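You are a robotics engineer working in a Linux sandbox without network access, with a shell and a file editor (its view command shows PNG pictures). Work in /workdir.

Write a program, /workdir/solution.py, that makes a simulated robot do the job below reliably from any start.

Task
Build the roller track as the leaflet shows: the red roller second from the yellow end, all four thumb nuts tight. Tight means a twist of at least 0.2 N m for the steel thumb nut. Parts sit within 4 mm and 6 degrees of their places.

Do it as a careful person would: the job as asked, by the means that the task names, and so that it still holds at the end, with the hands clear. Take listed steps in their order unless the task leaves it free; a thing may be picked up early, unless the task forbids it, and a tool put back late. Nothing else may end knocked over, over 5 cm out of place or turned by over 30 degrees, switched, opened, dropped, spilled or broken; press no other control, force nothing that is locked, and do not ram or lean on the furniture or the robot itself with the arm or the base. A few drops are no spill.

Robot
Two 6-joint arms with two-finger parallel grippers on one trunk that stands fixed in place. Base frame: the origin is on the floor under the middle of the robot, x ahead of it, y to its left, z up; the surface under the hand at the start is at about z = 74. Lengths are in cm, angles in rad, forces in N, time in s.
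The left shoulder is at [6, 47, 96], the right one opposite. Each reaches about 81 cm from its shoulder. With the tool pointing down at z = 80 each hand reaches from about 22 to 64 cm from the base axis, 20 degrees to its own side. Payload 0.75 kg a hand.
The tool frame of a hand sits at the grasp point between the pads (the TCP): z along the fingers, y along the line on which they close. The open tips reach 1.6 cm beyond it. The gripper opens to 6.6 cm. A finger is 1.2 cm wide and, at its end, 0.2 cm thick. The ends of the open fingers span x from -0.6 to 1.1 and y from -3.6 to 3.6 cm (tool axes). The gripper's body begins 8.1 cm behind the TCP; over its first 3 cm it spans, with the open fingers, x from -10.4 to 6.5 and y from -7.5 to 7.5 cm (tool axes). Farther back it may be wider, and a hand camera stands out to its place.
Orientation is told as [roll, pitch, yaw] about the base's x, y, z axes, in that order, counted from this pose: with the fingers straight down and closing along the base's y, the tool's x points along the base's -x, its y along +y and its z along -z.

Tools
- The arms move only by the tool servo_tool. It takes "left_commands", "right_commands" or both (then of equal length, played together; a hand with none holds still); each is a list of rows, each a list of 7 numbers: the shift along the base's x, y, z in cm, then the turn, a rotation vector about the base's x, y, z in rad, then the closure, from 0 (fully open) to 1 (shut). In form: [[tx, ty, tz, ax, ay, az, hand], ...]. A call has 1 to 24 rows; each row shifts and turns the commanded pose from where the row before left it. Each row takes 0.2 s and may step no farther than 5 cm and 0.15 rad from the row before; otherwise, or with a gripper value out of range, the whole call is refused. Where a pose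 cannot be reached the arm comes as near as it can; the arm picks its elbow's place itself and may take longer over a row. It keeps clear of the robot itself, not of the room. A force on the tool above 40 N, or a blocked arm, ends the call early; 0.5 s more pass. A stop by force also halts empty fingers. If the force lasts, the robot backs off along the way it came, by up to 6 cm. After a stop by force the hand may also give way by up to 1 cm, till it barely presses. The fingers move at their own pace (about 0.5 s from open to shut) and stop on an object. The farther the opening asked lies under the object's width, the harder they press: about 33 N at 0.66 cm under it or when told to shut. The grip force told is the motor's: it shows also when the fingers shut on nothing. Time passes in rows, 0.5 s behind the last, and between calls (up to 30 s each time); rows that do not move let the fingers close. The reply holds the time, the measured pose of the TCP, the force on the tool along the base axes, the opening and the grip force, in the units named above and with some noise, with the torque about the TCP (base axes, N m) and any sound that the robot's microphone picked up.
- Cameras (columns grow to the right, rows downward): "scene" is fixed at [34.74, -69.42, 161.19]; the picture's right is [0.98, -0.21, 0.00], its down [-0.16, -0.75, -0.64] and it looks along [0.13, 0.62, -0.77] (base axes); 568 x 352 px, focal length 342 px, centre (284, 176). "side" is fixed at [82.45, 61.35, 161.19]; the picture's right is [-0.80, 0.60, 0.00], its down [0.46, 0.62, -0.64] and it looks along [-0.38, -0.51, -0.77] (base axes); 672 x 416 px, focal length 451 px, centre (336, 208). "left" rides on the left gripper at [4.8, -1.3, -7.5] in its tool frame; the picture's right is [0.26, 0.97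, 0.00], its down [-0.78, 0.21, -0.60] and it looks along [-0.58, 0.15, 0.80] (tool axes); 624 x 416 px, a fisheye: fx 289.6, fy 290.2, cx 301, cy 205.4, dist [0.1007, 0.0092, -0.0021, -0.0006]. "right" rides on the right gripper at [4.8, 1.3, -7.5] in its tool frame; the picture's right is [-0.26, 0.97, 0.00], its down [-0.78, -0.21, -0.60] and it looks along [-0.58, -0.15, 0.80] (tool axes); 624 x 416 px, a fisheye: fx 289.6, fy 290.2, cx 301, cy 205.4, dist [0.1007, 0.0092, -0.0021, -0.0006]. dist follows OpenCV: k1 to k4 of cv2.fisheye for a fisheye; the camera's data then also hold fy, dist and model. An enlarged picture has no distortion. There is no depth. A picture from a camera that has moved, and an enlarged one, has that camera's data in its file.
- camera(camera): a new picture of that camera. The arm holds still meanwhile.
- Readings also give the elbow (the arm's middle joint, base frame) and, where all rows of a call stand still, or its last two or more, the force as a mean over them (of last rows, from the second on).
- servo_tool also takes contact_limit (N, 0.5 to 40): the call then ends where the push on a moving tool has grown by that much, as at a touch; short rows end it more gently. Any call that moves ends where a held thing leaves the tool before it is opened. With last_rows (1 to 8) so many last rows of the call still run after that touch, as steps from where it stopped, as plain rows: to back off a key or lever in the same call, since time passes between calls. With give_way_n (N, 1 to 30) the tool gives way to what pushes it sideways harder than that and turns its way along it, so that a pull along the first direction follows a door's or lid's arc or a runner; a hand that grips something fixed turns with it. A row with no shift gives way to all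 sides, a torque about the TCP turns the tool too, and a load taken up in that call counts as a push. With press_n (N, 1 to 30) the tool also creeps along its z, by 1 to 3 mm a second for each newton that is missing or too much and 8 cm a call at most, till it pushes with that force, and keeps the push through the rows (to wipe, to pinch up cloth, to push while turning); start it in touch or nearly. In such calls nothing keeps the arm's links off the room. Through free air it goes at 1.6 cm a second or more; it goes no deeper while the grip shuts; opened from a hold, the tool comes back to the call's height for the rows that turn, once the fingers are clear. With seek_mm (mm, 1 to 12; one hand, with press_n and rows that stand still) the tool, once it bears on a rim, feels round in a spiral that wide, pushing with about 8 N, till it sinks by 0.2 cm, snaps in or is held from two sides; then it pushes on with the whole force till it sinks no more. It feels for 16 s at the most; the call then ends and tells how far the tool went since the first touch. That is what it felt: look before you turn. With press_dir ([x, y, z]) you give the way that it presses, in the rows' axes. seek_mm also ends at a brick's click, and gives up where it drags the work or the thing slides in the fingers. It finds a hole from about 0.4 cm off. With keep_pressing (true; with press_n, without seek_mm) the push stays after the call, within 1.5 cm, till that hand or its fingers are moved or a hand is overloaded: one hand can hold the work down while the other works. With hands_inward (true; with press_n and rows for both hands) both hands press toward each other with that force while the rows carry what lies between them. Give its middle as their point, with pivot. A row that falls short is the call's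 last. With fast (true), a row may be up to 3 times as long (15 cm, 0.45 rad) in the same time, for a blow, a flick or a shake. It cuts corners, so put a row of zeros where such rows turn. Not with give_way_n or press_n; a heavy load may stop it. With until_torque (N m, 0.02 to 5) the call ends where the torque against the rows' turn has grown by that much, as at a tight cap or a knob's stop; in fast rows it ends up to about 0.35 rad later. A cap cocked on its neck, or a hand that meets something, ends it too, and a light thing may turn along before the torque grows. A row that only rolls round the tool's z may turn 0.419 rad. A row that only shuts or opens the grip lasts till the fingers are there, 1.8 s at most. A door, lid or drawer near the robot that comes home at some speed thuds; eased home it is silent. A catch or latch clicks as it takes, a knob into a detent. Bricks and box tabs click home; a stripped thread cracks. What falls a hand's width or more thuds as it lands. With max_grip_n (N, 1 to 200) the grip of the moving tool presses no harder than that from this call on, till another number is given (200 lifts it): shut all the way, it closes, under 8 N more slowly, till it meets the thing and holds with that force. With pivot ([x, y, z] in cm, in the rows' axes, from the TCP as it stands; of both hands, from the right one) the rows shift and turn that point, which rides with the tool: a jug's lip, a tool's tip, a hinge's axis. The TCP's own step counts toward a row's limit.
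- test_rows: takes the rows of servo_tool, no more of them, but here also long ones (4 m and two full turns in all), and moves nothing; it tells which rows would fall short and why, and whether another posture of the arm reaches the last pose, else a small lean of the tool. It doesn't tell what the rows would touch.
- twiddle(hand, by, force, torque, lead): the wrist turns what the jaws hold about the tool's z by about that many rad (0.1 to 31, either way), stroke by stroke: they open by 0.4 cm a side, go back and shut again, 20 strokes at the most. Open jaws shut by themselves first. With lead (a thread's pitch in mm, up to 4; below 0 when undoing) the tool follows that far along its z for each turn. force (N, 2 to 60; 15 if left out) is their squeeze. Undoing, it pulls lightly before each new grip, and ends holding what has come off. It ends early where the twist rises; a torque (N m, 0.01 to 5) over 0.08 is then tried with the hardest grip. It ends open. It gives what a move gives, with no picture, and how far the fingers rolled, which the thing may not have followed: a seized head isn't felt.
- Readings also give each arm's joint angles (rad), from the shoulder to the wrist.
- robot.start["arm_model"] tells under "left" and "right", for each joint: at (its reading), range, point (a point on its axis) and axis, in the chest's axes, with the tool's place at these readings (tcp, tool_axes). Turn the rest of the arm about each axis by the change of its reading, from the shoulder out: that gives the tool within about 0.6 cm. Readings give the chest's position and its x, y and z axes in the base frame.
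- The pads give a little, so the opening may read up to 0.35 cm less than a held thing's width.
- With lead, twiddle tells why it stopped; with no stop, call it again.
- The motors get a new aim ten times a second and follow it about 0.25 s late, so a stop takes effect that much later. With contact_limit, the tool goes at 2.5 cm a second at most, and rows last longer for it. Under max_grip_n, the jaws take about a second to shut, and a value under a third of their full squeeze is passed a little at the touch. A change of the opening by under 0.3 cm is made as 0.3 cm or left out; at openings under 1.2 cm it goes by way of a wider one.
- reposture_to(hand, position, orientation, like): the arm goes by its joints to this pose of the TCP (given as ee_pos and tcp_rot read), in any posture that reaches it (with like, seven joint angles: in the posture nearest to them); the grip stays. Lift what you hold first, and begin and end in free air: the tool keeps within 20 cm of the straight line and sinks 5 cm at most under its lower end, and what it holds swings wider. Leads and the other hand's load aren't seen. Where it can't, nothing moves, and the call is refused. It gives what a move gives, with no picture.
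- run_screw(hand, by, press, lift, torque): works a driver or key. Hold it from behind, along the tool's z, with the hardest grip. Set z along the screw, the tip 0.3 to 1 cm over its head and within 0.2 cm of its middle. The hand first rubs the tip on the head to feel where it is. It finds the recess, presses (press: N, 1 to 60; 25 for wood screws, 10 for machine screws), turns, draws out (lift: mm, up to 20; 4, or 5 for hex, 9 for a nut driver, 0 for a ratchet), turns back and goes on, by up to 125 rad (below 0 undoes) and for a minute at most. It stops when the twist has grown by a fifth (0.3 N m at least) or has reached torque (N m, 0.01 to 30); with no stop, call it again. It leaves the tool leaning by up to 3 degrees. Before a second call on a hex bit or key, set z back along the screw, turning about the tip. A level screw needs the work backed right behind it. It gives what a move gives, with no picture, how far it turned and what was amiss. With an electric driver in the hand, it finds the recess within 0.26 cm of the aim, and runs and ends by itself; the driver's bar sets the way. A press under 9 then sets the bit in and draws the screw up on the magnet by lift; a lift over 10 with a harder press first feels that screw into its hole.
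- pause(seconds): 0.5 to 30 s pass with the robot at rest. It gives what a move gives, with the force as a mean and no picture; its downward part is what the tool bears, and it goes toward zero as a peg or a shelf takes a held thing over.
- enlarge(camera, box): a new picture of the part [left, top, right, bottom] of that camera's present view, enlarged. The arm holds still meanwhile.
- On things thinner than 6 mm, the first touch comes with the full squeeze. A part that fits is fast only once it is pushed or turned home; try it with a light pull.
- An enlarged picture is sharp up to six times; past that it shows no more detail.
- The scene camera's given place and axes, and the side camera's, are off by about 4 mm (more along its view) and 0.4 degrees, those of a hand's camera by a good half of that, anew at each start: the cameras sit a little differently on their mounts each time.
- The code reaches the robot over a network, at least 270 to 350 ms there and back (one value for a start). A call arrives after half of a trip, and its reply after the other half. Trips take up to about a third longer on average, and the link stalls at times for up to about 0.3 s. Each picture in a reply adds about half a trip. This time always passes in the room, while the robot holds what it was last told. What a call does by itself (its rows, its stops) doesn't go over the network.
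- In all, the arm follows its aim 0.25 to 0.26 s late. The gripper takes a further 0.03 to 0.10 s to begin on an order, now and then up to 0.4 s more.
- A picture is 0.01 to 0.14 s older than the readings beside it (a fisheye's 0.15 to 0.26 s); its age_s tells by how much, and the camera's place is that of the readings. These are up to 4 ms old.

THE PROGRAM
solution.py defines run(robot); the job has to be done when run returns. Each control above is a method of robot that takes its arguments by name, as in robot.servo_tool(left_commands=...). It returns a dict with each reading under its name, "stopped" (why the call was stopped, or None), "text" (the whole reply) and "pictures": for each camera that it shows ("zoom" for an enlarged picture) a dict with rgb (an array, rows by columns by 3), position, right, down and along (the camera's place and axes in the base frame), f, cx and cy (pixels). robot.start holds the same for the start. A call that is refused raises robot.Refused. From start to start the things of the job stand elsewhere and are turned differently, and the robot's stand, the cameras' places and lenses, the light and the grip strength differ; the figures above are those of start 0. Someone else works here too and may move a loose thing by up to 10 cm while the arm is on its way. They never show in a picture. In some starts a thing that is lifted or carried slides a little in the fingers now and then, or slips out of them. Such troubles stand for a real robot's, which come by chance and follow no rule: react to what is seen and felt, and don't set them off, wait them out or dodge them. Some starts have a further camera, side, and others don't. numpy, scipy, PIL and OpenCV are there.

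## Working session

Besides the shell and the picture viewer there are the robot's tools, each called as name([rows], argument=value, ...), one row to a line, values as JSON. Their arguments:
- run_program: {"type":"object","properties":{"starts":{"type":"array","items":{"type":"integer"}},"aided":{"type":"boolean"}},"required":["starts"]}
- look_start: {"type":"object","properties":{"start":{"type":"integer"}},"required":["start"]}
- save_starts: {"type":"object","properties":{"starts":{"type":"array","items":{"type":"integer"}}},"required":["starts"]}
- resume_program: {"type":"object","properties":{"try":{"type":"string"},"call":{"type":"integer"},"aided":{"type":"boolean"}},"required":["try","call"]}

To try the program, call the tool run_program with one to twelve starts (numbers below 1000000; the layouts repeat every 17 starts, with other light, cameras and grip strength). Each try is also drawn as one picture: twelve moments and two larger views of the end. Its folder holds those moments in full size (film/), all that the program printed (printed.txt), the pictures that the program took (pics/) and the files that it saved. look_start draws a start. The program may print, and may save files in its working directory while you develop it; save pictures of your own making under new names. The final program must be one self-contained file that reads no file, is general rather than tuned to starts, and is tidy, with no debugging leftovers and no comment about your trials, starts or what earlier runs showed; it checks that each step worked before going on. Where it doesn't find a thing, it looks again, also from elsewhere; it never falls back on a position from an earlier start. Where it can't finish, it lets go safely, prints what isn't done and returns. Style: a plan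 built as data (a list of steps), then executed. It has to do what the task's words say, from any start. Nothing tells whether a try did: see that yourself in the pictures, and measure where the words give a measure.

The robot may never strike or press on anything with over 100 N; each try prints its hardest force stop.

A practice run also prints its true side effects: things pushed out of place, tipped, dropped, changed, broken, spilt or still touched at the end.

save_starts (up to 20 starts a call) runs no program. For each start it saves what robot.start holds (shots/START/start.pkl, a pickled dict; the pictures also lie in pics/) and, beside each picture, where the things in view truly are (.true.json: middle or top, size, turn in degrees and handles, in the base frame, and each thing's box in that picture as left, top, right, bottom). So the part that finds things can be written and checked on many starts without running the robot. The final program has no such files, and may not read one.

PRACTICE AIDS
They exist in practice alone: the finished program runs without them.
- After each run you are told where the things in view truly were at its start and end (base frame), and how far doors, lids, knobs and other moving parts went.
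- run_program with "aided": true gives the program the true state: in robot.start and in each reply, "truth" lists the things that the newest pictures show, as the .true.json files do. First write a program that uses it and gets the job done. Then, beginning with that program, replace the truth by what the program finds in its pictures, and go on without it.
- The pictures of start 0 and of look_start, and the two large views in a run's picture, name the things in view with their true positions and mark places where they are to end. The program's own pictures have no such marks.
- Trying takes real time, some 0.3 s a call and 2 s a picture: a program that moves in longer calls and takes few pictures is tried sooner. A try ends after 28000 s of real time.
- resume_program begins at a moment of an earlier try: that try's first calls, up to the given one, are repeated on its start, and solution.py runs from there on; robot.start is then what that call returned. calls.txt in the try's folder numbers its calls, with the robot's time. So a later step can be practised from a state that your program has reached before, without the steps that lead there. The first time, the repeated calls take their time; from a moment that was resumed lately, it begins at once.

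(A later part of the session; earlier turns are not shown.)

```bash
cd /workdir/dev; cat src/d_arm* src/e_bench*
```

```text
# ---------------------------------------------------------------- arms

SHOULDER = {hand: np.array([6.0, 47.0 * SIDE[hand], 96.0]) for hand in HANDS}
UPPER_ARM, FOREARM, HAND_LENGTH = np.array([5.955, 0, 30.0]), 30.0, 19.97
JOINT_LOW = np.array([-1.7, -1.7, 0.48, -1.5, 0.35, -2.9])
JOINT_HIGH = np.array([1.7, 1.18, 3.0, 1.5, 2.15, 2.9])
# How far the command of each joint must lead before friction lets the joint follow.
SLACK = np.array([0.002, 0.014, 0.006, 0.003, 0.004, 0.003])
DOWN = np.diag([-1.0, 1.0, -1.0])


class Trouble(Exception):
    """A step did not work out."""


def forward(hand, joints):
    """The tool's pose at these joint angles."""
    spin, placed = -SIDE[hand] * Z, pose(SHOULDER[hand])
    links = (0 * Z, UPPER_ARM, FOREARM * Z, 0 * Z, 0 * Z, HAND_LENGTH * Z)
    for axis, angle, link in zip((spin, Y, Y, spin, Y, spin), joints, links):
        turn = rotation(axis * angle)
        placed = placed @ pose(turn @ link, turn)
    return placed


def backward(hand, tool):
    """The joint angles, elbow up, for a pose of the tool; out of reach, those of the stretched arm."""
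    wrist = tool[:3, 3] - HAND_LENGTH * tool[:3, 2] - SHOULDER[hand]
    upper, far = np.linalg.norm(UPPER_ARM), np.linalg.norm(wrist)
    waist, slope = np.arctan2(wrist[1], wrist[0]), np.arccos(wrist[2] / far)
    shoulder = slope - np.arccos(min(1, (upper ** 2 + far ** 2 - FOREARM ** 2) / (2 * upper * far)))
    forearm = slope + np.arccos(min(1, (FOREARM ** 2 + far ** 2 - upper ** 2) / (2 * FOREARM * far)))
    shoulder -= np.arctan2(UPPER_ARM[0], UPPER_ARM[2])
    rest = (rotation(waist * Z) @ rotation(forearm * Y)).T @ tool[:3, :3]
    spin = -SIDE[hand]
    return np.array([spin * waist, shoulder, forearm - shoulder, spin * np.arctan2(rest[1, 2], rest[0, 2]),
                     np.arccos(np.clip(rest[2, 2], -1, 1)), spin * np.arctan2(rest[2, 1], -rest[2, 0])])


def within_reach(hand, tool):
    """The pose, drawn in toward the shoulder if the arm would be stretched."""
    wrist = tool[:3, 3] - HAND_LENGTH * tool[:3, 2] - SHOULDER[hand]
    excess = np.linalg.norm(wrist[:2]) - np.sqrt(59.7 ** 2 - wrist[2] ** 2)
    return shifted(tool, -max(excess, 0) * unit(wrist * (1, 1, 0)))


def leaned(hand, tool):
    """The pose, with the hand leaning back toward the shoulder as far as the arm's length asks."""
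    axis = np.cross(unit((tool[:3, 3] - SHOULDER[hand]) * (1, 1, 0)), Z)
    for lean in np.arange(0, 0.9, 0.03):
        result = pose(tool[:3, 3], rotation(axis * lean) @ tool[:3, :3])
        if np.linalg.norm(result[:3, 3] - HAND_LENGTH * result[:3, 2] - SHOULDER[hand]) < 58.5:
            break
    return within_reach(hand, result)


def upright_tool(position, yaw=0.0, pitch=0.0):
    return pose(position, rotation(yaw * Z) @ rotation(pitch * Y) @ DOWN)


def read_tool(reply, hand):
    return pose(reply[hand + "_ee_pos"], Rotation.from_euler("xyz", reply[hand + "_tcp_rot"]).as_matrix() @ DOWN)


def eased(count):
    """The shares of a way after each row, for a move of about so many rows that begins and ends gently."""
    lengths = np.ones(int(np.ceil(count))) if count < 1.3 else np.r_[0.4, np.ones(int(np.ceil(count - 0.7))), 0.35]
    return np.cumsum(lengths) / max(lengths.sum(), 1)


class Calibration:
    """A Kalman filter over the frame's place and each arm's errors: joint zeros, stand and camera mount."""

    ARM = {"left": slice(0, 18), "right": slice(18, 36)}
    FRAME = slice(36, 39)

    def __init__(self, start):
        self.nominal_mount = {hand: inverse(read_tool(start, hand)) @ Picture(start["pictures"][hand]).camera
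                              for hand in HANDS}
        self.state = np.zeros(39)
        sizes = np.r_[0.04, 0.008, 0.008, 0.07, 0.04, 0.06, [0.25] * 3, [0.003] * 3, [0.2] * 3, [0.004] * 3]
        self.covariance = np.diag(np.r_[sizes, sizes, 1, 1, 0.03] ** 2)
        for hand in HANDS:
            # The errors of the joints turn the hand, but leave its fingertips within some millimetres.
            joints = backward(hand, read_tool(start, hand))
            self.correct(self.slopes(lambda: self.tool(hand, joints))[:3], np.zeros(3), np.eye(3) / 0.9 ** 2)

    def stand(self, hand):
        shoulder = pose(SHOULDER[hand])
        return shoulder @ from_twist(self.state[self.ARM[hand]][6:12]) @ inverse(shoulder)

    def tool(self, hand, joints):
        """Where the tool truly is when the joints read so."""
        return self.stand(hand) @ forward(hand, joints + self.state[self.ARM[hand]][:6])

    def joints(self, hand, tool):
        return backward(hand, inverse(self.stand(hand)) @ tool) - self.state[self.ARM[hand]][:6]

    def mount(self, hand):
        return self.nominal_mount[hand] @ from_twist(self.state[self.ARM[hand]][12:])

    def camera(self, hand, joints):
        return self.tool(hand, joints) @ self.mount(hand)

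    def frame(self):
        return flat(*self.state[self.FRAME])

    def put_frame(self, placed, shift, turn):
        self.state[self.FRAME] = *placed[:2, 3], heading(placed)
        self.covariance[self.FRAME] = self.covariance[:, self.FRAME] = 0
        self.loosen_frame(shift, turn)

    def loosen_frame(self, shift, turn):
        self.covariance[self.FRAME, self.FRAME] += np.diag([shift, shift, turn]) ** 2

    def slopes(self, locate):
        """How a pose that follows from the state moves with it, in the pose's own axes."""
        back, result = inverse(locate()), np.zeros((6, len(self.state)))
        for index in range(len(self.state)):
            self.state[index] += 1e-5
            change = back @ locate()
            self.state[index] -= 1e-5
            result[:, index] = np.r_[change[:3, 3], change[2, 1], change[0, 2], change[1, 0]] / 1e-5
        return result

    def looseness(self, locate):
        slopes = self.slopes(locate)
        return slopes @ self.covariance @ slopes.T

    def correct(self, slopes, surprise, information):
        shared = self.covariance @ slopes.T
        gain = shared @ information @ np.linalg.inv(np.eye(len(surprise)) + slopes @ shared @ information)
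        self.state += gain @ surprise
        self.covariance -= gain @ shared.T
        self.covariance = (self.covariance + self.covariance.T) / 2

    def observe(self, locate, fit):
        """Takes in a fit of the body whose pose in the camera's axes `locate` predicts."""
        unmodelled = spread(0.035, 0.002, inverse(fit.placed))
        information = fit.information @ np.linalg.inv(np.eye(6) + unmodelled @ fit.information)
        state, covariance = self.state.copy(), self.covariance.copy()
        for _ in range(3):
            slopes = self.slopes(locate)
            surprise = to_twist(inverse(locate()) @ fit.placed) + slopes @ (self.state - state)
            self.state, self.covariance = state.copy(), covariance.copy()
            self.correct(slopes, surprise, information)


class Arm:
    """One arm: its readings, its commanded joint angles, and how far these lead the readings against friction."""

    def __init__(self, rig, hand):
        self.rig, self.hand = rig, hand
        self.command, self.lead = self.joints, np.zeros(6)
        self.closure = 0.0

    @property
    def joints(self):
        return backward(self.hand, read_tool(self.rig.reply, self.hand))

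    @property
    def tool(self):
        return self.rig.calibration.tool(self.hand, self.joints)

    @property
    def opening(self):
        return self.rig.reply[self.hand + "_grip_width"]

    def line(self, start, goal, step):
        """Joint angles, row by row, along a straight line."""
        length, turn = np.linalg.norm(np.reshape(to_twist(inverse(start) @ goal), (2, 3)), axis=1)
        return [self.rig.calibration.joints(self.hand, between(start, goal, share))
                for share in eased(max(length / step, turn / 0.1))]

    def arc(self, start, goal, step, lever, bulge=0.0):
        """Poses, row by row, along an arc round the shoulder; what the hand holds stays level."""
        ends = [self.rig.calibration.joints(self.hand, tool) for tool in (start, goal)]
        turn = goal[:3, :3] @ start[:3, :3].T
        yaw = np.arctan2(turn[1, 0] - turn[0, 1], turn[0, 0] + turn[1, 1])
        by_joints = -SIDE[self.hand] * (ends[1] - ends[0]) @ (1, 0, 0, 0, 0, -1)
        yaw = by_joints + wrapped(yaw - by_joints)
        tilt = rotation_vector(rotation(-yaw * Z) @ turn)
        first, last = (np.array([np.hypot(x, y), np.arctan2(y, x), z])
                       for x, y, z in (start[:3, 3] - SHOULDER[self.hand], goal[:3, 3] - SHOULDER[self.hand]))
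        length = np.linalg.norm(np.abs(last - first) * (1, max(first[0], last[0]), 1) + 2.5 * abs(bulge) * X)
        tools = []
        for share in eased(max(length, np.linalg.norm(tilt + yaw * Z) * lever) / step):
            radius, bearing, height = first + share * (last - first) + bulge * np.sin(np.pi * share) * X
            tool = pose(SHOULDER[self.hand] + (radius * np.cos(bearing), radius * np.sin(bearing), height),
                        rotation(share * yaw * Z) @ rotation(share * tilt) @ start[:3, :3])
            tools.append(within_reach(self.hand, tool))
        return tools

    def through(self, tools):
        return [self.rig.calibration.joints(self.hand, within_reach(self.hand, tool)) for tool in tools]

    def route(self, goal, height, step=4.0):
        """Joint angles that lead up to a safe height, across, and down to a pose."""
        start = self.tool
        up, over = (within_reach(self.hand, shifted(tool, max(height - tool[2, 3], 0) * Z)) for tool in (start, goal))
        return self.line(start, up, 2.5) + self.through(self.arc(up, over, step, step / 0.135)) + self.line(over, goal, 2.5)

    def commands(self, path):
        """The joint angles with their leads, from the present ones on, that bring the arm along a path."""
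        result, before, lead = [self.joints + self.lead], self.joints, np.clip(self.lead, -SLACK, SLACK)
        for joints in path:
            moves = np.abs(joints - before) > (0.0003, 0.0006, 0.001, 0.0012, 0.0015, 0.0015)
            lead = np.where(moves, np.sign(joints - before) * SLACK, lead)
            before = np.where(moves, joints, before)
            result.append(before + lead)
        return result

    def rows(self, commands):
        poses, rows = [forward(self.hand, self.command + joints - commands[0]) for joints in commands], []
        for before, after in zip(poses, poses[1:]):
            row = np.r_[after[:3, 3] - before[:3, 3], rotation_vector(after[:3, :3] @ before[:3, :3].T)]
            parts = int(max(np.linalg.norm(row[:3]) / 4.9, np.linalg.norm(row[3:]) / 0.148)) + 1
            rows += [[*(row / parts).tolist(), self.closure]] * parts
        return rows

    def still(self, count=1):
        return [[0.0] * 6 + [self.closure]] * count

    def follow(self, path, touching=False):
        self.rig.play({self: self.commands(path)}, touching)

    def move(self, goal, step=2.0, touching=False):
        self.follow(self.line(self.tool, goal, step), touching)

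    def settle(self, goal, tolerance, lever=4.0, tries=4):
        """Moves on until the fingertips, and what lies a lever's length from them, are level with a pose."""
        for _ in range(tries):
            tool = self.tool
            turn = rotation_vector(tool[:3, :3] @ goal[:3, :3].T)
            if np.linalg.norm(np.r_[(tool - goal)[:3, 3] * (1, 1, 0.5), lever * turn * (0.3, 0.3, 1)]) < tolerance:
                break
            self.move(goal)

    def order_opening(self, opening):
        """The fingers go to this opening with the next move."""
        self.closure = float(np.clip(1 - opening / FULL_OPENING, 0, 1))

    def open_to(self, opening):
        self.order_opening(opening)
        self.rig.play({self: [self.joints + self.lead]}, touching=True)

    def relax(self):
        """Takes the lead out of the command, so that friction alone holds the joints where they are."""
        self.rig.play({self: [self.joints + self.lead, self.joints]})

    def fix_command(self):
        """Commands the present pose afresh, so that it is known exactly. The hand must be in free air."""
        tool = forward(self.hand, self.command)
        self.rig.call("reposture_to", hand=self.hand, position=tool[:3, 3].tolist(),
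                      orientation=Rotation.from_matrix(tool[:3, :3] @ DOWN).as_euler("xyz").tolist(),
                      like=list(self.rig.reply[self.hand + "_joint angles"]))

    def roll(self, angle, step=0.4, rest=0, **stop):
        """Sets the fingers as ordered, then turns the wrist alone to an angle that grows clockwise."""
        turn = angle + SIDE[self.hand] * self.command[5]
        count = int(abs(turn) / step) + 1
        row = [0.0, 0.0, 0.0, *(forward(self.hand, self.command)[:3, 2] * turn / count).tolist(), self.closure]
        rows = self.still() + [row] * count + self.still(rest)
        stopped = self.rig.call("servo_tool", **{self.hand + "_commands": rows}, **stop)["stopped"]
        self.command[5], self.lead[5] = -SIDE[self.hand] * angle, 0
        if stopped:
            self.command, self.lead = self.joints, np.zeros(6)
        return stopped

    def look(self):
        """A picture of the hand's camera, with its true place."""
        picture = Picture(self.rig.call("camera", camera=self.hand)["pictures"][self.hand])
        picture.mask_fingers(self.rig.calibration.mount(self.hand), self.opening, 0.03)
        picture.hand, picture.joints, picture.fits = self.hand, self.joints, []
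        return picture


class Rig:
    """The robot with both arms."""

    def __init__(self, robot):
        self.robot, self.reply = robot, robot.start
        self.calibration = Calibration(robot.start)
        self.arms = {hand: Arm(self, hand) for hand in HANDS}

    def call(self, tool, **arguments):
        try:
            reply = getattr(self.robot, tool)(**arguments)
        except self.robot.Refused as refusal:
            raise Trouble(f"a call was refused: {refusal}") from refusal
        if "left_ee_pos" in reply:
            self.reply = reply
        return reply

    def play(self, commands, touching=False):
        """Plays commanded joint angles on one arm or both. In touch, what the arm lags is kept as its strain."""
        rows = {arm: arm.rows(joints) for arm, joints in commands.items()}
        count = max(1, *map(len, rows.values()))
        rows = {arm.hand + "_commands": own + arm.still(count - len(own)) for arm, own in rows.items()}
        for first in range(0, count, 24):
            stopped = self.call("servo_tool", **{key: own[first:first + 24] for key, own in rows.items()})["stopped"]
            if stopped:
                for arm in commands:
                    arm.command, arm.lead = arm.joints, np.zeros(6)
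                raise Trouble(f"a move was stopped: {stopped}")
        for arm, joints in commands.items():
            arm.command, arm.lead = arm.command + joints[-1] - joints[0], joints[-1] - arm.joints
            if not touching:
< truncated lines 311-381 >
...table: its extent, what stands fixed on it, the frame and the parts."""

    def __init__(self, calibration):
        self.calibration = calibration
        self.parts = [Part(kind, seat) for kind, seats in LEAFLET.items() for seat in seats]
        self.table = np.zeros(GRID, np.uint8)
        self.ground = np.full(GRID, TABLE, np.float32)
        self.lane = np.zeros(GRID, np.uint8)
        self.way = None

    def lying(self, but=None):
        return [part for part in self.parts if part is not but and part.held is None and part.placed is not None]

    def loose(self, kind):
        return [part for part in self.parts if part.kind is kind and not part.mounted]

    def map_ground(self, bare, dark):
        """Notes what is neither bare table, nor the frame, nor a part: the roller rests and the leaflet."""
        movable, near = np.zeros(GRID, np.uint8), np.zeros(GRID, np.uint8)
        paint(movable, footprint(self.calibration.frame(), 2 * FRAME_LENGTH, 2 * FRAME_OUTER), 1)
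        for part in self.lying():
            on_rest = part.kind.round_about == 0 and not part.mounted and np.mean(cell_values(
                dark, carry(part.placed, np.array([(x, y, 0) for x in (-3, 0, 3) for y in (-2.3, 2.3)])))) > 0.4
            paint(near if on_rest else movable, footprint(self.place_of(part), *part.kind.size[:2]), 1)
        rests = cv2.morphologyEx(((dark | near) & ~grown(movable, 0.3)).astype(np.uint8), cv2.MORPH_OPEN, np.ones((13, 13)))
        taken = (~bare & ~grown(movable, 2.5) | grown(rests, 0.2)).astype(np.uint8)
        taken = cv2.morphologyEx(taken, cv2.MORPH_OPEN, np.ones((5, 5))) > 0
        leaning = np.where(grown(rests, 4) | grown(movable, 4), 0, 1.7 * (CELL_PLACES[..., 0] - 64))
        self.ground = (TABLE + (taken | (self.table == 0)) * np.maximum(leaning, 0.7)).astype(np.float32)

    def seat_of(self, part):
        """Where a part rests on the frame; a nut that has not been screwed down rests on top of the thread."""
        return shifted(self.calibration.frame() @ part.seat, (part.kind is NUT and not part.tight) * THREAD * Z)

    def place_of(self, part):
        return self.seat_of(part) if part.mounted else part.placed

    def heights(self, without=None):
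        """How high things stand on each cell."""
        frame, grid = self.calibration.frame(), np.full(GRID, TABLE, np.float32)
        blocks = [(TABLE + WALL_TOP, footprint(frame @ pose(side * STUD_Y * Y), 34, 2.3)) for side in (-1, 1)]
        blocks += [(TABLE + PIN_TOP, footprint(frame @ pose((x, y, 0)), 1, 1))
                   for x in (-BAR_X, BAR_X) for y in (-PIN_Y, PIN_Y)]
        blocks += [(TABLE + BAR_TOP, footprint(frame @ pose(x * X), 2.4, 15)) for x in (-BAR_X, BAR_X)]
        blocks += [(TABLE + STUD_TOP, footprint(frame @ pose((x, y, 0)), 0.9, 0.9))
                   for x in (-STUD_X, STUD_X) for y in (-STUD_Y, STUD_Y)]
        for part in self.lying(without):
            placed, (length, width, height) = self.place_of(part), part.kind.size
            tiers = ((0.1, 0.95, 0.85), (0.35, 0.65, 0.85), (0.5, 0.3, 0.85), (0.12, 0.25, 1)) \
                if part.kind.round_about == 0 else ((0.5, 1, 1),)
            blocks += [(placed[2, 3] + up * height, footprint(placed, long * length, wide * width))
                       for up, wide, long in tiers]
        for height, corners in sorted(blocks, key=lambda block: block[0]):
            paint(grid, corners, height)
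        return np.maximum(grid, self.ground * self.table)

    def tool_cost(self, hand, tool, heights, points):
        """How awkward a pose is for an arm; infinite if it, or the way down to it, is out of reach."""
        joints = np.array([self.calibration.joints(hand, shifted(tool, rise * Z)) for rise in (0, 4)])
        if np.any(joints < JOINT_LOW) or np.any(joints > JOINT_HIGH):
            return np.inf
        points = carry(tool, points)
        overlap = max(0.0, np.max(cell_values(heights, points) - points[:, 2]))
        return 2 * max(0.0, 0.75 - joints[:, 2].min()) + 0.05 * joints[0, 5] ** 2 + 3 * overlap

    def best_tool(self, hand, kind, placed, grip, heights, points):
        """The least awkward pose of the tool, with its cost, that has this grip on a part that lies so."""
        tools = [(placed @ spin @ grip, lean) for spin, lean in kind.spins()]
        return min(((self.tool_cost(hand, tool, heights, points) + 4 * lean ** 2, tool) for tool, lean in tools),
                   key=lambda option: option[0])

    def hold(self, hand, part, start, target, mounting=False):
        """The best way for a hand to carry a part from one place to another; None if there is none."""
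        kind, best, heights = part.kind, None, self.heights(part)
        points = hand_points(kind.size[1] + 1.2), hand_points(kind.size[1] + 0.4)
        steps = 0 if mounting and kind is NUT else 3 if mounting else 5
        for tilt in sorted(np.arange(-steps, steps + 1) * 0.12, key=abs):
            cost, tools = 6 * tilt ** 2, []
            for placed, finger_points in zip((start, target), points):
                if cost < (best.cost if best else 8):
                    extra, tool = self.best_tool(hand, kind, kind.upright(placed), kind.grip(tilt), heights, finger_points)
                    cost, tools = cost + extra, tools + [tool]
            if cost < (best.cost if best else 8):
                best = Hold(cost, hand, *tools)
        return best

    def best_hold(self, part, start, target, mounting=False):
        holds = [self.hold(hand, part, start, target, mounting) for hand in HANDS]
        return min(filter(None, holds), key=lambda hold: hold.cost, default=None)

    def turning_hold(self, part, yaw, angle):
        """The best way to lift a part that lies tipped, and to lay it down turned toward upright."""
        kind, heights, options = part.kind, self.heights(part), []
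        points = hand_points(np.ptp(kind.hull() @ rotation(np.multiply(angle, kind.tip_axis))[1]) + 1.0)
        spots = [part.placed] + [spot for hand in HANDS for spot in self.spots(part, (hand,), 50, False)[6:]]
        turns = np.arange(12) * np.pi / 6
        for hand, turn in itertools.product(HANDS, turns if angle == np.pi else [0]):
            placed = pose(part.placed[:3, 3], rotation(turn * Z) @ part.placed[:3, :3])
            for spin, tilt in itertools.product((0, np.pi), (-0.8, -0.65, -0.5, 0, 0.5, 0.65, 0.8) if kind is NUT else [0]):
                take = flat(*placed[:2, 3], yaw + turn + spin, placed[2, 3]) @ kind.grip(tilt)
                take = shifted(take, 0.25 * (kind is NUT) * placed[:3, 2])
                take = shifted(take, max(0, TABLE + 0.25 - carry(take, FINGERTIP_CORNERS)[:, 2].min()) * Z)
                options.append((self.tool_cost(hand, take, heights, points) + (abs(tilt) - 0.65) ** 2, hand, take, placed))
        holds = []
        for cost, hand, take, placed in sorted(options, key=lambda option: option[0])[:16]:
            for spot, turn, (by, price) in itertools.product(spots, turns, ((1.35 if kind is NUT else 1.0, 0), (0, 3))):
                if cost + price < min((hold.cost for hold in holds), default=9):
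                    leave = kind.tipped(*spot[:2, 3], turn, max(angle - by, 0)) @ inverse(placed) @ take
                    holds.append(Hold(cost + price + self.tool_cost(hand, leave, heights, points)
                                      + 0.01 * np.linalg.norm((leave - take)[:2, 3]), hand, take, leave))
        return min((hold for hold in holds if hold.cost < 9), key=lambda hold: hold.cost, default=None)

    def low_way(self, arm, part, goal):
        """Poses along the lowest arc on which a held part clears all things, and would not fall off the table."""
        points = np.r_[hand_points(arm.opening), carry(part.held, part.kind.hull())]
        heights = cv2.dilate(self.heights(), cv2.getStructuringElement(cv2.MORPH_ELLIPSE, (15, 15)))
        inland, lever, ways = distances(self.table == 0), max(14, np.abs(points[:, 0]).max()), []
        for bulge in (0, -4, 4, -8, 8, -13, 13):
            tools = [arm.tool] + arm.arc(arm.tool, goal, 2.0, lever, bulge)
            needed = np.array([tool[2, 3] + CLEARANCE + np.max(cell_values(heights, moved) - moved[:, 2])
                               for tool in tools for moved in [carry(tool, points)]])
            rows = np.arange(len(tools))
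            levels = np.max(needed - 2.0 * np.maximum(np.abs(rows[:, None] - rows) - 1, 0), axis=1)
            tools = [shifted(tool, (level - tool[2, 3]) * Z) for tool, level in zip(tools, levels)]
            places = np.array([(tool @ part.held)[:3, 3] for tool in tools])
            cramped = np.maximum(0, 24 - np.linalg.norm(places[:, :2] - SHOULDER[arm.hand][:2], axis=1))
            ways.append((np.sum(places[:, 2] - TABLE + 2 * np.maximum(0, 9 - cell_values(inland, places)) + 20 * cramped)
                         + 3 * np.sum(cell_values(heights, places) - TABLE), tools))
        return min(ways, key=lambda way: way[0])[1]

    def in_lane(self, part, placed):
        points = carry(placed, np.linspace(-0.5, 0.5, 20)[:, None] * (part.kind.size[0] - part.kind.size[1]) * X)
        return cell_values(distances(self.lane), points).min() < part.kind.size[1] / 2 + 1.0

    def spots(self, part, hands, reach, off_lane):
        """Free places for a part, the best first, that lie within the reach of these hands."""
        length, width, height = part.kind.size
        room = distances(np.maximum(self.heights(part), self.ground) > TABLE + 0.1)
        lane_room = distances(self.lane) if off_lane else np.full(GRID, 99.0)
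        x, y, yaw = (axis.ravel() for axis in np.meshgrid(np.arange(24, 60, 1.5), np.arange(-60, 61, 1.5),
                                                          np.arange(12 if length > width else 1) * np.pi / 12))
        middles = np.stack([x, y], axis=1)
        along = np.linspace(-0.5, 0.5, int(length))[:, None] * (length - width)
        points = middles[:, None] + along * np.stack([np.cos(yaw), np.sin(yaw)], axis=1)[:, None]
        gaps = cell_values(room, points) - width / 2
        pinched = np.abs(along[:, 0]) < part.kind.offset + 2.5
        spans = np.array([np.linalg.norm(middles - SHOULDER[hand][:2], axis=1) for hand in hands])
        usable = (gaps.min(axis=1) > 1.0) & (gaps[:, pinched].min(axis=1) > 1.6) & (spans.max(axis=0) < reach) \
            & (spans.min(axis=0) > 24) & (cell_values(lane_room, points).min(axis=1) > width / 2 + 2.3)
        cost = 0.02 * np.linalg.norm(middles - part.placed[:2, 3], axis=1) + 0.3 * np.maximum(spans.max(axis=0) - 54, 0) \
            - 0.5 * np.minimum(gaps.min(axis=1), 2.5) - 0.5 * np.minimum(gaps[:, pinched].min(axis=1), 3.5) \
            - 0.08 * np.minimum(cell_values(distances(self.table == 0), middles), 12)
        order = [index for index in np.argsort(np.where(usable, cost, np.inf))[:40] if usable[index]]
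        return [flat(x[index], y[index], yaw[index], TABLE + height / 2) for index in order[:6] + order[6::6]]

    def plan_drag(self):
        """Finds where upright hands reach all four studs, and a way there that passes the roller rests."""
        start = self.calibration.frame()
        fixed = ((self.ground > TABLE) & (distances(self.table == 0) > 1.5) | ~grown(self.table, 3)).astype(np.uint8)
        room, overhang = distances(fixed), distances(self.table)
        corners = np.c_[footprint(np.eye(4), 2 * FRAME_LENGTH, 2 * FRAME_OUTER), np.zeros(4)]
        rim = np.linspace(corners, np.roll(corners, 1, axis=0), 40).reshape(-1, 3)
        needed = min(0.9, cell_values(room, carry(start, rim)).min() - 0.2)
        square = np.pi / 2 * np.sign(heading(start))
        options = []
        for x, y, yaw in itertools.product(np.arange(31, 43, 0.5), np.arange(-8, 9), np.linspace(-0.18, 0.18, 7)):
            place = flat(x, y, square + yaw)
            studs = carry(place, corners * (STUD_X / FRAME_LENGTH, STUD_Y / FRAME_OUTER, 0))[:, None, :2]
            span = np.linalg.norm(studs - [SHOULDER[hand][:2] for hand in HANDS], axis=2).min(axis=1).max()
            gap = cell_values(room, carry(place, rim)).min()
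            if gap > needed:
                options.append((max(span - 55, 0) ** 2 + 0.05 * (y - 0.5) ** 2 + 40 * yaw ** 2 - min(gap, 4) / 2
                                + 3 * cell_values(overhang, carry(place, corners * 1.1)).max(), place))
        for _, place in sorted(options, key=lambda option: option[0]):
            for share in (0, 0.4, 0.7, 1):
                via = shifted(start, share * (place[0, 3] - start[0, 3]) * X)
                way = [between(*ends, part) for ends in ((start, via), (via, place)) for part in np.linspace(0, 1, 12)]
                if min(cell_values(room, carry(placed, rim)).min() for placed in way) > min(needed, 0.8):
                    self.lane[:] = 0
                    for placed in way:
                        paint(self.lane, carry(placed, corners)[:, :2], 1)
                    self.way = [start, via, place] if share else [start, place]
                    return
        raise Trouble("there is no room to draw the frame nearer")

    def frame_is_near(self):
        return self.way is not None and np.linalg.norm((self.calibration.frame() - self.way[-1])[:2, 3]) < 2.0 \
            and not self.lane.any()

    def target(self, part):
        """Where a part belongs once the frame has been drawn nearer."""
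        return (self.way[-1] if self.lane.any() else self.calibration.frame()) @ part.seat

    def ready_cost(self, part, placed):
        """How awkward it is to mount a part straight from a place; infinite if it lies in the frame's way."""
        hold = None if self.in_lane(part, placed) else self.best_hold(part, placed, self.target(part), mounting=True)
        return hold.cost if hold else np.inf

    def next_spot(self, part):
        """Where to lay a part that is not ready: a place to mount it from, or else one where both hands reach."""
        mounter = self.best_hold(part, self.target(part), self.target(part), mounting=True)
        if mounter is None:
            raise Trouble(f"the place of the {part.kind.name} is out of reach")

        def taking_cost(placed):
            hold = self.hold(mounter.hand, part, placed, placed)
            return hold.cost if hold else np.inf

        options, now = [], taking_cost(part.placed)
        for hands, reach, off_lane in ((("left",), 57, True), (("right",), 57, True), (HANDS, 58, True),
                                       (HANDS, 58, False), (HANDS, 66, False)):
            for spot in self.spots(part, hands, reach, off_lane):
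                first = self.best_hold(part, part.placed, spot)
                if first:
                    relay = taking_cost(spot)
                    onward = min(self.ready_cost(part, spot), 2.0 + relay if relay < now - 1.0 else np.inf)
                    options.append((first.cost + onward, spot))
        return min(options, key=lambda option: option[0], default=(np.inf, None))
```

```bash
cd /workdir/dev; cat src/e_overview* src/f_watch*
```

```text
# ---------------------------------------------------------------- finding things

# Blueness and greenness: of the table under white light, and of each colour counted from the table's.
TABLE_TONE = np.array([-0.3, 0.06])
TONES = {"table": (0, 0), "grey": (0.29, -0.05), "red": (-0.53, -0.42), "yellow": (-0.66, 0.31), "blue": (0.92, -0.12)}


def box(length, width, x=0.0, y=0.0):
    return lambda along, across: (np.abs(along - x) < length / 2) & (np.abs(np.abs(across) - y) < width / 2)


def band(length, width, inner, outer):
    """The strip round a bar with round ends, between two distances from it."""
    def inside(along, across):
        gap = np.hypot(np.maximum(np.abs(along) - (length - width) / 2, 0), across) - width / 2
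        return (gap > inner) & (gap < outer)
    return inside


def match_template(layers, span, yaws, stride=1):
    """For each cell, the best sum over the layers of their mean under their pattern, and the yaw that gives it."""
    offsets = np.arange(-int(span / CELL / stride), int(span / CELL / stride) + 1) * CELL * stride
    x, y = np.meshgrid(offsets, offsets, indexing="ij")
    scores = []
    for yaw in yaws:
        axes = x * np.cos(yaw) + y * np.sin(yaw), y * np.cos(yaw) - x * np.sin(yaw)
        scores.append(sum(cv2.filter2D(layer[::stride, ::stride], -1, np.float32(inside(*axes) / inside(*axes).sum()),
                                       borderType=cv2.BORDER_CONSTANT) for layer, inside in layers))
    return np.max(scores, axis=0), yaws[np.argmax(scores, axis=0)]


class View:
    """A picture, sorted by colour and laid flat over the table's cells."""

    def __init__(self, picture, camera):
        self.picture, self.camera, self.layouts = picture, camera, {}
        red, green, blue = np.moveaxis(np.log(picture.rgb + 4), -1, 0)
        tones, table = np.stack([blue - red, green - (red + blue) / 2], axis=-1), TABLE_TONE
        rows, columns, weights = self.layout(TABLE)
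        middle = (weights > 0) & (np.abs(CELL_PLACES - (45, 0)) < (18, 52)).all(axis=-1)
        samples = tones[rows[middle], columns[middle]]
        for radius in (0.22, 0.1, 0.06):
            table = np.median(np.r_[[table], samples[np.linalg.norm(samples - table, axis=1) < radius]], axis=0)
        gaps = np.stack([np.linalg.norm((tones - table - tone) * (1, 1.5), axis=-1) for tone in TONES.values()])
        self.masks = {name: (gaps.argmin(axis=0) == index) & (gaps[index] < (0.12 if name == "table" else 0.45))
                      for index, name in enumerate(TONES)}
        bare = np.float32(self.masks["table"] & (picture.blind == 0)) + 1e-4
        brightness = green - cv2.blur(green * bare, (71, 71)) / cv2.blur(bare, (71, 71))
        self.masks["light"] = self.masks["grey"] & (brightness > -0.3)
        self.masks["dark"] = self.masks["grey"] & (brightness < -0.18)

    def layout(self, height):
        """The pixel of each cell at a height, and how well the cell is seen."""
        if height not in self.layouts:
            points = carry(inverse(self.camera), np.dstack([CELL_PLACES, np.full(GRID, height)]))
            pixels = self.picture.project(points)
            steepness = (self.camera[2, 3] - height) / np.linalg.norm(points, axis=-1)
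            columns, rows = np.moveaxis(np.clip(pixels.round(), 0, self.picture.size - 1).astype(np.int16), -1, 0)
            self.layouts = {height: (rows, columns, np.float32(self.picture.shows(pixels) * steepness ** 10))}
        return self.layouts[height]

    def flat(self, colour, height):
        rows, columns, weights = self.layout(height)
        return self.masks[colour][rows, columns] * weights, weights

    def frame_guess(self):
        """The likeliest place of the frame in this one picture, and its score."""
        def evidence(colour, height):
            shown, weights = self.flat(colour, TABLE + height)
            return np.float32(2 * (shown > 0) - 1.0) * (weights > 0.01)

        layers = [(2 * evidence("grey", WALL_TOP), box(2 * FRAME_LENGTH, 2.3, y=STUD_Y)),
                  (evidence("yellow", BAR_TOP), box(2.4, 2 * FRAME_INNER, BAR_X)),
                  (evidence("grey", BAR_TOP), box(2.4, 2 * FRAME_INNER, -BAR_X)),
                  (evidence("table", 0) * 2, box(24, 8))]
        scores, yaws = match_template(layers, 20, np.arange(72) * np.pi / 36, 3)
        best = np.unravel_index(scores.argmax(), scores.shape)
        return scores[best] / 6, flat(*CELL_PLACES[::3, ::3][best], yaws[best])


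class Overview:
    """Several views taken together."""

    def __init__(self, views):
        self.views = views

    def share(self, colour, height):
        """For each cell at a height, the share of the views that show this colour there."""
        shown, weights = np.sum([view.flat(colour, height) for view in self.views], axis=0)
        return shown / (weights + 1e-6)

    def bare(self):
        """The cells where any view shows the table itself, and the whole extent of the table."""
        bare = np.any([view.flat("table", TABLE)[0] > 0.002 for view in self.views], axis=0)
        sure = cv2.morphologyEx(np.uint8(self.share("table", TABLE) > 0.5), cv2.MORPH_OPEN, np.ones((9, 9)))
        labels, extent = cv2.connectedComponents(sure)[1], np.zeros(GRID, np.uint8)
        areas = np.bincount(labels[np.abs(CELL_PLACES[..., 1]) < 45]) * CELL ** 2
        ahead = np.isin(labels, np.flatnonzero(areas > 200)) & (labels > 0)
        if not ahead.any():
            raise Trouble("the table is not seen")
        paint(extent, CELL_PLACES[ahead], 1)
        return bare, extent

    def candidates(self, kind):
        """For each cell, how well a part of this kind with its middle there suits the colours, and its yaw."""
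        length, width, height = kind.size
        if kind.round_about == 0:
            core = self.share(kind.colour, TABLE + 2.4)
            layers = [(core, box(12.6, 2.0)), (-core, band(13.2, 3, 0.4, 1.2))]
        else:
            core, table = (self.share(colour, TABLE + height) for colour in (kind.colour, "table"))
            layers = [(core, band(length, width, -2, -0.2)), (table - 1, band(length, width, 0.5, 1.2))]
        count = 1 if kind is NUT else 2 * round(length) + 12
        return match_template(layers, length / 2 + 1.5, np.arange(count) * np.pi / count)


# ---------------------------------------------------------------- looking

EMPTY_HEIGHT = 86.5
FRAME_SEEN = 0.52
# Poses of the left hand (x, y, z, pitch) from which it sees its half of the table; the right hand's are mirrored.
OUTER_VIEWS = ((30, 44, 104, 0.35), (40, 44, 104, 0.1), (52, 44, 102, -0.05))
INNER_VIEWS = ((44, 13, 101, -0.2), (36, 12, 103, 0.05), (30, 12, 104, 0.3))
# Poses from the frame's middle (x, y, z, yaw) that show the errors of the wrist.
FRAME_VIEWS = ((-8, 18, 16, -1.57), (-6, 8, 16, 1.3))


class Watcher:
    """Keeps the calibration and the bench up to date from the pictures of the hand cameras."""

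    def __init__(self, robot):
        self.rig = Rig(robot)
        self.calibration = self.rig.calibration
        self.bench = Bench(self.calibration)
        self.calibrated = False

    def camera(self, picture):
        return self.calibration.camera(picture.hand, picture.joints)

    def obstacles(self, picture, but):
        """The shapes that may hide something, with their poses in the camera's axes."""
        view, hand_view = inverse(self.camera(picture)), inverse(self.calibration.mount(picture.hand))
        return [(part.kind.shape, view @ self.bench.place_of(part)) for part in self.bench.lying(but)] \
            + [(part.kind.shape, hand_view @ part.held) for part in self.bench.parts if part.held is not None]

    def see_frame(self, picture, least=60):
        """Fits the frame, with the bars on it, and corrects the calibration by it.

        Gives the share of its edges that showed, or None if too little of it is in view.
        """
        def locate():
            return inverse(self.camera(picture)) @ self.calibration.frame()

        shape = frame_shape()
        for part in self.bench.parts:
            if part.mounted and part.kind.round_about is None:
                shape.include(part.kind.shape, part.seat)
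        obstacles, guess = self.obstacles(picture, None), locate()
        if len(Outline(picture, shape, guess, obstacles).points) < least:
            return None
        looseness = self.calibration.looseness(locate) + spread(0.06, 0.004, inverse(guess))
        fit = search_shape(picture, shape, guess, looseness, obstacles)
        if fit.count and fit.quality < 0.7:
            fit = max(fit, search_shape(picture, shape, fit.placed, looseness, obstacles), key=lambda each: each.quality)
        report("  frame", picture.hand, "q %.2f n %d" % (fit.quality, fit.count), to_twist(inverse(guess) @ fit.placed) * (10, 10, 10, 1e3, 1e3, 1e3))
        picture.fits.append((shape, fit.placed, obstacles))
        if fit.quality >= FRAME_SEEN and fit.count >= 0.8 * least:
            self.calibration.observe(locate, fit)
        return fit.quality

    def check_frame(self, picture):
        """Tells whether the picture confirms the frame's place; raises Trouble if it speaks against it."""
        quality = self.see_frame(picture)
        if quality is not None and quality < 0.3:
            raise Trouble("the frame is not where it was")
        return quality is not None and quality >= FRAME_SEEN

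    def see_part(self, picture, part, guess, least=0.5, shift=0.5, rise=0.12):
        """Where a part lies that is thought to be near a pose; None if it is not seen there."""
        kind, camera = part.kind, self.camera(picture)
        guess = inverse(camera) @ guess
        looseness = spread((shift, shift, 0.3 if kind.round_about == 0 else rise),
                           (0.008, 0.008, 0.001 if kind is NUT else 0.05))
        obstacles = self.obstacles(picture, part) + [(frame_shape(), inverse(camera) @ self.calibration.frame())]
        fit = search_shape(picture, kind.shape, guess, looseness, obstacles)
        report("  part", kind.name, "q %.2f n %d" % (fit.quality, fit.count), to_twist(inverse(guess) @ fit.placed) * (10, 10, 10, 1e3, 1e3, 1e3))
        picture.fits.append((kind.shape, fit.placed, obstacles))
        return kind.upright(camera @ fit.placed) if fit.quality >= least and fit.count >= 30 else None

    def stands_upright(self, picture, kind, placed):
        """Whether the holes of a part show where they belong."""
        holes = Shape()
        holes.edges = kind.shape.edges[kind.shape.holes]
        outline = Outline(picture, holes, inverse(self.camera(picture)) @ placed, ())
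        if len(outline.points) < 8:
            return kind.round_about == 0
        offsets, found = outline.match(2)
        report("  holes %.2f" % np.mean(found & (np.abs(offsets) < 1.5)), len(found))
        return np.mean(found & (np.abs(offsets) < 1.5)) > 0.5

    def look_round(self, hand, place):
        """Pictures of a place from several sides."""
        arm, pictures = self.rig.arms[hand], []
        self.park(self.rig.arms[OTHER[hand]])
        outward = np.arctan2(*(place - SHOULDER[hand])[1::-1])
        for yaw in outward + np.array([-2.4, -0.8, 0.8, 2.4]):
            tool = upright_tool(place + (0, 0, 0), yaw)
            tool = shifted(tool, 3 * tool[:3, 0])
            pictures.append(self.look_from(arm, shifted(tool, self.clear_rise(tool, 5.5) * Z), 0))
        return pictures

    def clear_rise(self, tool, least):
        """How high above a pose the wide open hand clears all things."""
        points = carry(tool, hand_points(FULL_OPENING + 1))
        return max(least, np.max(cell_values(self.bench.heights(), points) - points[:, 2]) + 1.0)

    def examine(self, part, hand):
        """Finds out how a part lies; gives its yaw and the angle by which it is tipped."""
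        pictures = self.look_round(hand, part.placed[:3, 3])
        return self.judge(part, pictures)

    def judge(self, part, pictures):
        kind, views = part.kind, [inverse(self.camera(picture)) for picture in pictures]
        options = []
        for angle in kind.tip_angles:
            yaws = np.arange(12) * np.pi / 6 if kind is NUT and 0 < angle < np.pi else [heading(part.placed)]
            for yaw, (picture, view) in itertools.product(yaws, zip(pictures, views)):
                guess = kind.tipped(*part.placed[:2, 3], yaw, angle)
                level = inverse(guess) @ flat(*guess[:2, 3], yaw, guess[2, 3])
                looseness = spread((0.6, 0.6, 0.12), (0.01, 0.01, 0.2 if len(yaws) > 1 else 0.03), level)
                fit = search_shape(picture, kind.shape, view @ guess, looseness, draws=800, tries=2)
                options.append((fit.quality, angle, inverse(view) @ fit.placed))
        scored = []
        for _, angle, placed in sorted(options, key=lambda option: -option[0])[:30]:
            fits = [fit_shape(picture, kind.shape, view @ placed, spread(0.1, 0.03), (3, 2, 1.5))
                    for picture, view in zip(pictures, views)]
            scored.append((np.mean([fit.quality for fit in fits]), angle, placed))
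        quality, angle, placed = max(scored, key=lambda option: option[0])
        report("  examine", kind.name, {a: round(max([q for q, b, _ in scored if a == b], default=0), 2) for a in kind.tip_angles})
        if quality < 0.4:
            raise Trouble(f"the {kind.name} is not where it was")
        yaw = heading(placed @ pose(axes=rotation(np.multiply(-angle, kind.tip_axis))))
        part.placed = kind.tipped(*placed[:2, 3], yaw, angle)
        return yaw, angle

    def see_held(self, picture, part):
        """Fits the part in the hand, and notes how it sits there."""
        kind, mount = part.kind, self.calibration.mount(picture.hand)
        guess, fit = inverse(mount) @ part.held, None
        for shifts, turns in (((0.3, 0.1, 0.25), (0.01, 0.06, 0.02)), ((1.0, 0.1, 0.5), (0.02, 0.25, 0.03))):
            if fit is None or fit.quality < 0.65:
                other = search_shape(picture, kind.shape, guess, spread(shifts, turns, inverse(part.held)))
                fit = other if fit is None or other.quality > fit.quality + 0.1 else fit
        report("  held", kind.name, "q %.2f n %d" % (fit.quality, fit.count), to_twist(mount @ fit.placed @ inverse(part.held)) * (10, 10, 10, 1e3, 1e3, 1e3), (mount @ fit.placed)[:3, 3])
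        picture.fits.append((kind.shape, fit.placed, ()))
        if fit.quality < 0.45 or fit.count < 15:
            raise Trouble(f"the {kind.name} is not seen in the hand")
        part.held = mount @ fit.placed

    def park(self, arm):
        rest = upright_tool((30, 44 * SIDE[arm.hand], 102))
        if (arm.tool[1, 3] * SIDE[arm.hand] < 41) or arm.tool[2, 3] < 98 or arm.tool[0, 3] > 35:
            arm.follow(arm.route(rest, EMPTY_HEIGHT, 4.8))

    def look_from(self, arm, tool, height=90):
        arm.order_opening(FULL_OPENING)
        arm.follow(arm.route(leaned(arm.hand, tool), max(height, EMPTY_HEIGHT), 4.8))
        return arm.look()

    def find_frame(self, pictures):
        """Follows the frame in these pictures, or else searches each of them for it."""
        def shown(picture):
            placed = inverse(self.camera(picture)) @ self.calibration.frame()
            return len(Outline(picture, frame_shape(), placed, ()).points)

        def seen(picture):
            return (self.see_frame(picture, 200) or 0) >= FRAME_SEEN

        first = None
        if self.calibrated:
            self.calibration.loosen_frame(0.2, 0.01)
            first = next(filter(seen, sorted(pictures, key=shown, reverse=True)[:2]), None)
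        if first is None:
            guesses = [(*View(picture, self.camera(picture)).frame_guess(), picture) for picture in pictures]
            for score, placed, picture in sorted(guesses, key=lambda guess: -guess[0])[:4]:
                report("  guess", picture.hand, "%.2f" % score, placed[:2, 3], round(np.degrees(heading(placed))))
                self.calibration.put_frame(placed, 1.5, 0.04)
                if seen(picture):
                    first = picture
                    break
            else:
                raise Trouble("the frame is not found")
        for picture in sorted(pictures, key=shown, reverse=True):
            if picture is not first:
                self.see_frame(picture, 200)

    def find_parts(self, overview, kind, free, pictures, trust):
        """Gives each loose part of a kind a place where one is seen; the leftmost goes to the leftmost seat.

        Colours alone count where they score above `trust`, since a part that has fallen may lie in any way.
        """
        def see(part, guess, least):
            return self.see_part(max(pictures, key=lambda picture: self.clearness(picture, kind, guess)), part, guess, least)

        parts = sorted(self.bench.loose(kind), key=lambda part: self.bench.seat_of(part)[1, 3])
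        (length, width, height), places, doubtful = kind.size, [], []
        scores, yaws = overview.candidates(kind) if parts else (None, None)
        for _ in range(len(parts) + 8):
            if len(places) == len(parts):
                break
            best = np.unravel_index(np.argmax(scores * free), GRID)
            guess = flat(*CELL_PLACES[best], yaws[best], TABLE + (1.9 if kind.round_about == 0 else height / 2))
            report("  candidate", kind.name, "%.2f" % scores[best], guess[:2, 3])
            placed = see(parts[0], guess, max(0.5, 1.27 - scores[best]))
            if placed is None:
                doubtful += [guess] * int(scores[best] > trust)
                paint(scores, footprint(guess, 1.3 * length, width + 1), 0)
            else:
                places.append(placed)
                paint(scores, footprint(placed, 1.3 * length + 1, width + 1.6), 0)
                paint(free, footprint(placed, length + 1, width + 1.6), 0)
        for part in list(parts):
            if len(places) < len(parts):
                part.placed = see(part, self.bench.seat_of(part), 0.55)
                parts = [other for other in parts if other.placed is None]
        for part, placed in zip(parts, sorted((places + doubtful)[:len(parts)], key=lambda placed: placed[1, 3])):
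            part.placed = placed

    def clearness(self, picture, kind, placed):
        in_camera = inverse(self.camera(picture)) @ placed
        rim = carry(in_camera, np.c_[footprint(np.eye(4), *kind.size[:2]), np.zeros(4)])
        shown = picture.shows(picture.project(np.linspace(rim[:2], rim[2:], 9)), 8)
        return shown.mean() ** 2 / np.linalg.norm(in_camera[:3, 3])

    def take_stock(self, pictures, trust):
        overview = Overview([View(picture, self.camera(picture)) for picture in pictures])
        bare, self.bench.table = overview.bare()
        free = self.bench.table.copy()
        paint(free, footprint(self.calibration.frame(), 2 * FRAME_LENGTH + 1.5, 2 * FRAME_OUTER + 1.5), 0)
        for part in self.bench.parts:
            if not part.mounted:
                part.placed = None
        for kind in (RAIL, END_STOP, RED_ROLLER, PLAIN_ROLLER, ENTRY_BLOCK, NUT):
            self.find_parts(overview, kind, free, pictures, trust)
        self.bench.map_ground(bare, overview.share("dark", TABLE + 0.7) > 0.5)

    def survey(self):
        """Looks over the whole table with both hands, and again from other places while anything is missing."""
        pictures = []
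        for arm in self.rig.arms.values():
            arm.fix_command()
        for shift, trust in ((0, 0.88), (5, 0.55)):
            for hand, arm in self.rig.arms.items():
                self.park(self.rig.arms[OTHER[hand]])
                pictures += [self.look_from(arm, upright_tool((x + shift / 2, (y + shift) * SIDE[hand], z - shift),
                                                              (shift / 10 - 0.26) * SIDE[hand], pitch))
                             for x, y, z, pitch in (OUTER_VIEWS + INNER_VIEWS)[::int(SIDE[hand])]]
            self.find_frame(pictures[-12:])
            if not self.calibrated:
                for picture in self.frame_views(FRAME_VIEWS):
                    self.see_frame(picture)
                self.calibrated = True
            self.take_stock(pictures, trust)
            missing = [part.kind.name for part in self.bench.parts if part.placed is None]
            if not missing:
                return
        raise Trouble("not found: " + ", ".join(missing))

    def frame_views(self, views):
        for hand, arm in reversed(self.rig.arms.items()):
            self.park(self.rig.arms[OTHER[hand]])
            for x, y, z, yaw in views:
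                place = self.calibration.frame()[:3, 3] + (x, y * SIDE[hand], z)
                yield self.look_from(arm, upright_tool(place, yaw * SIDE[hand]))
```

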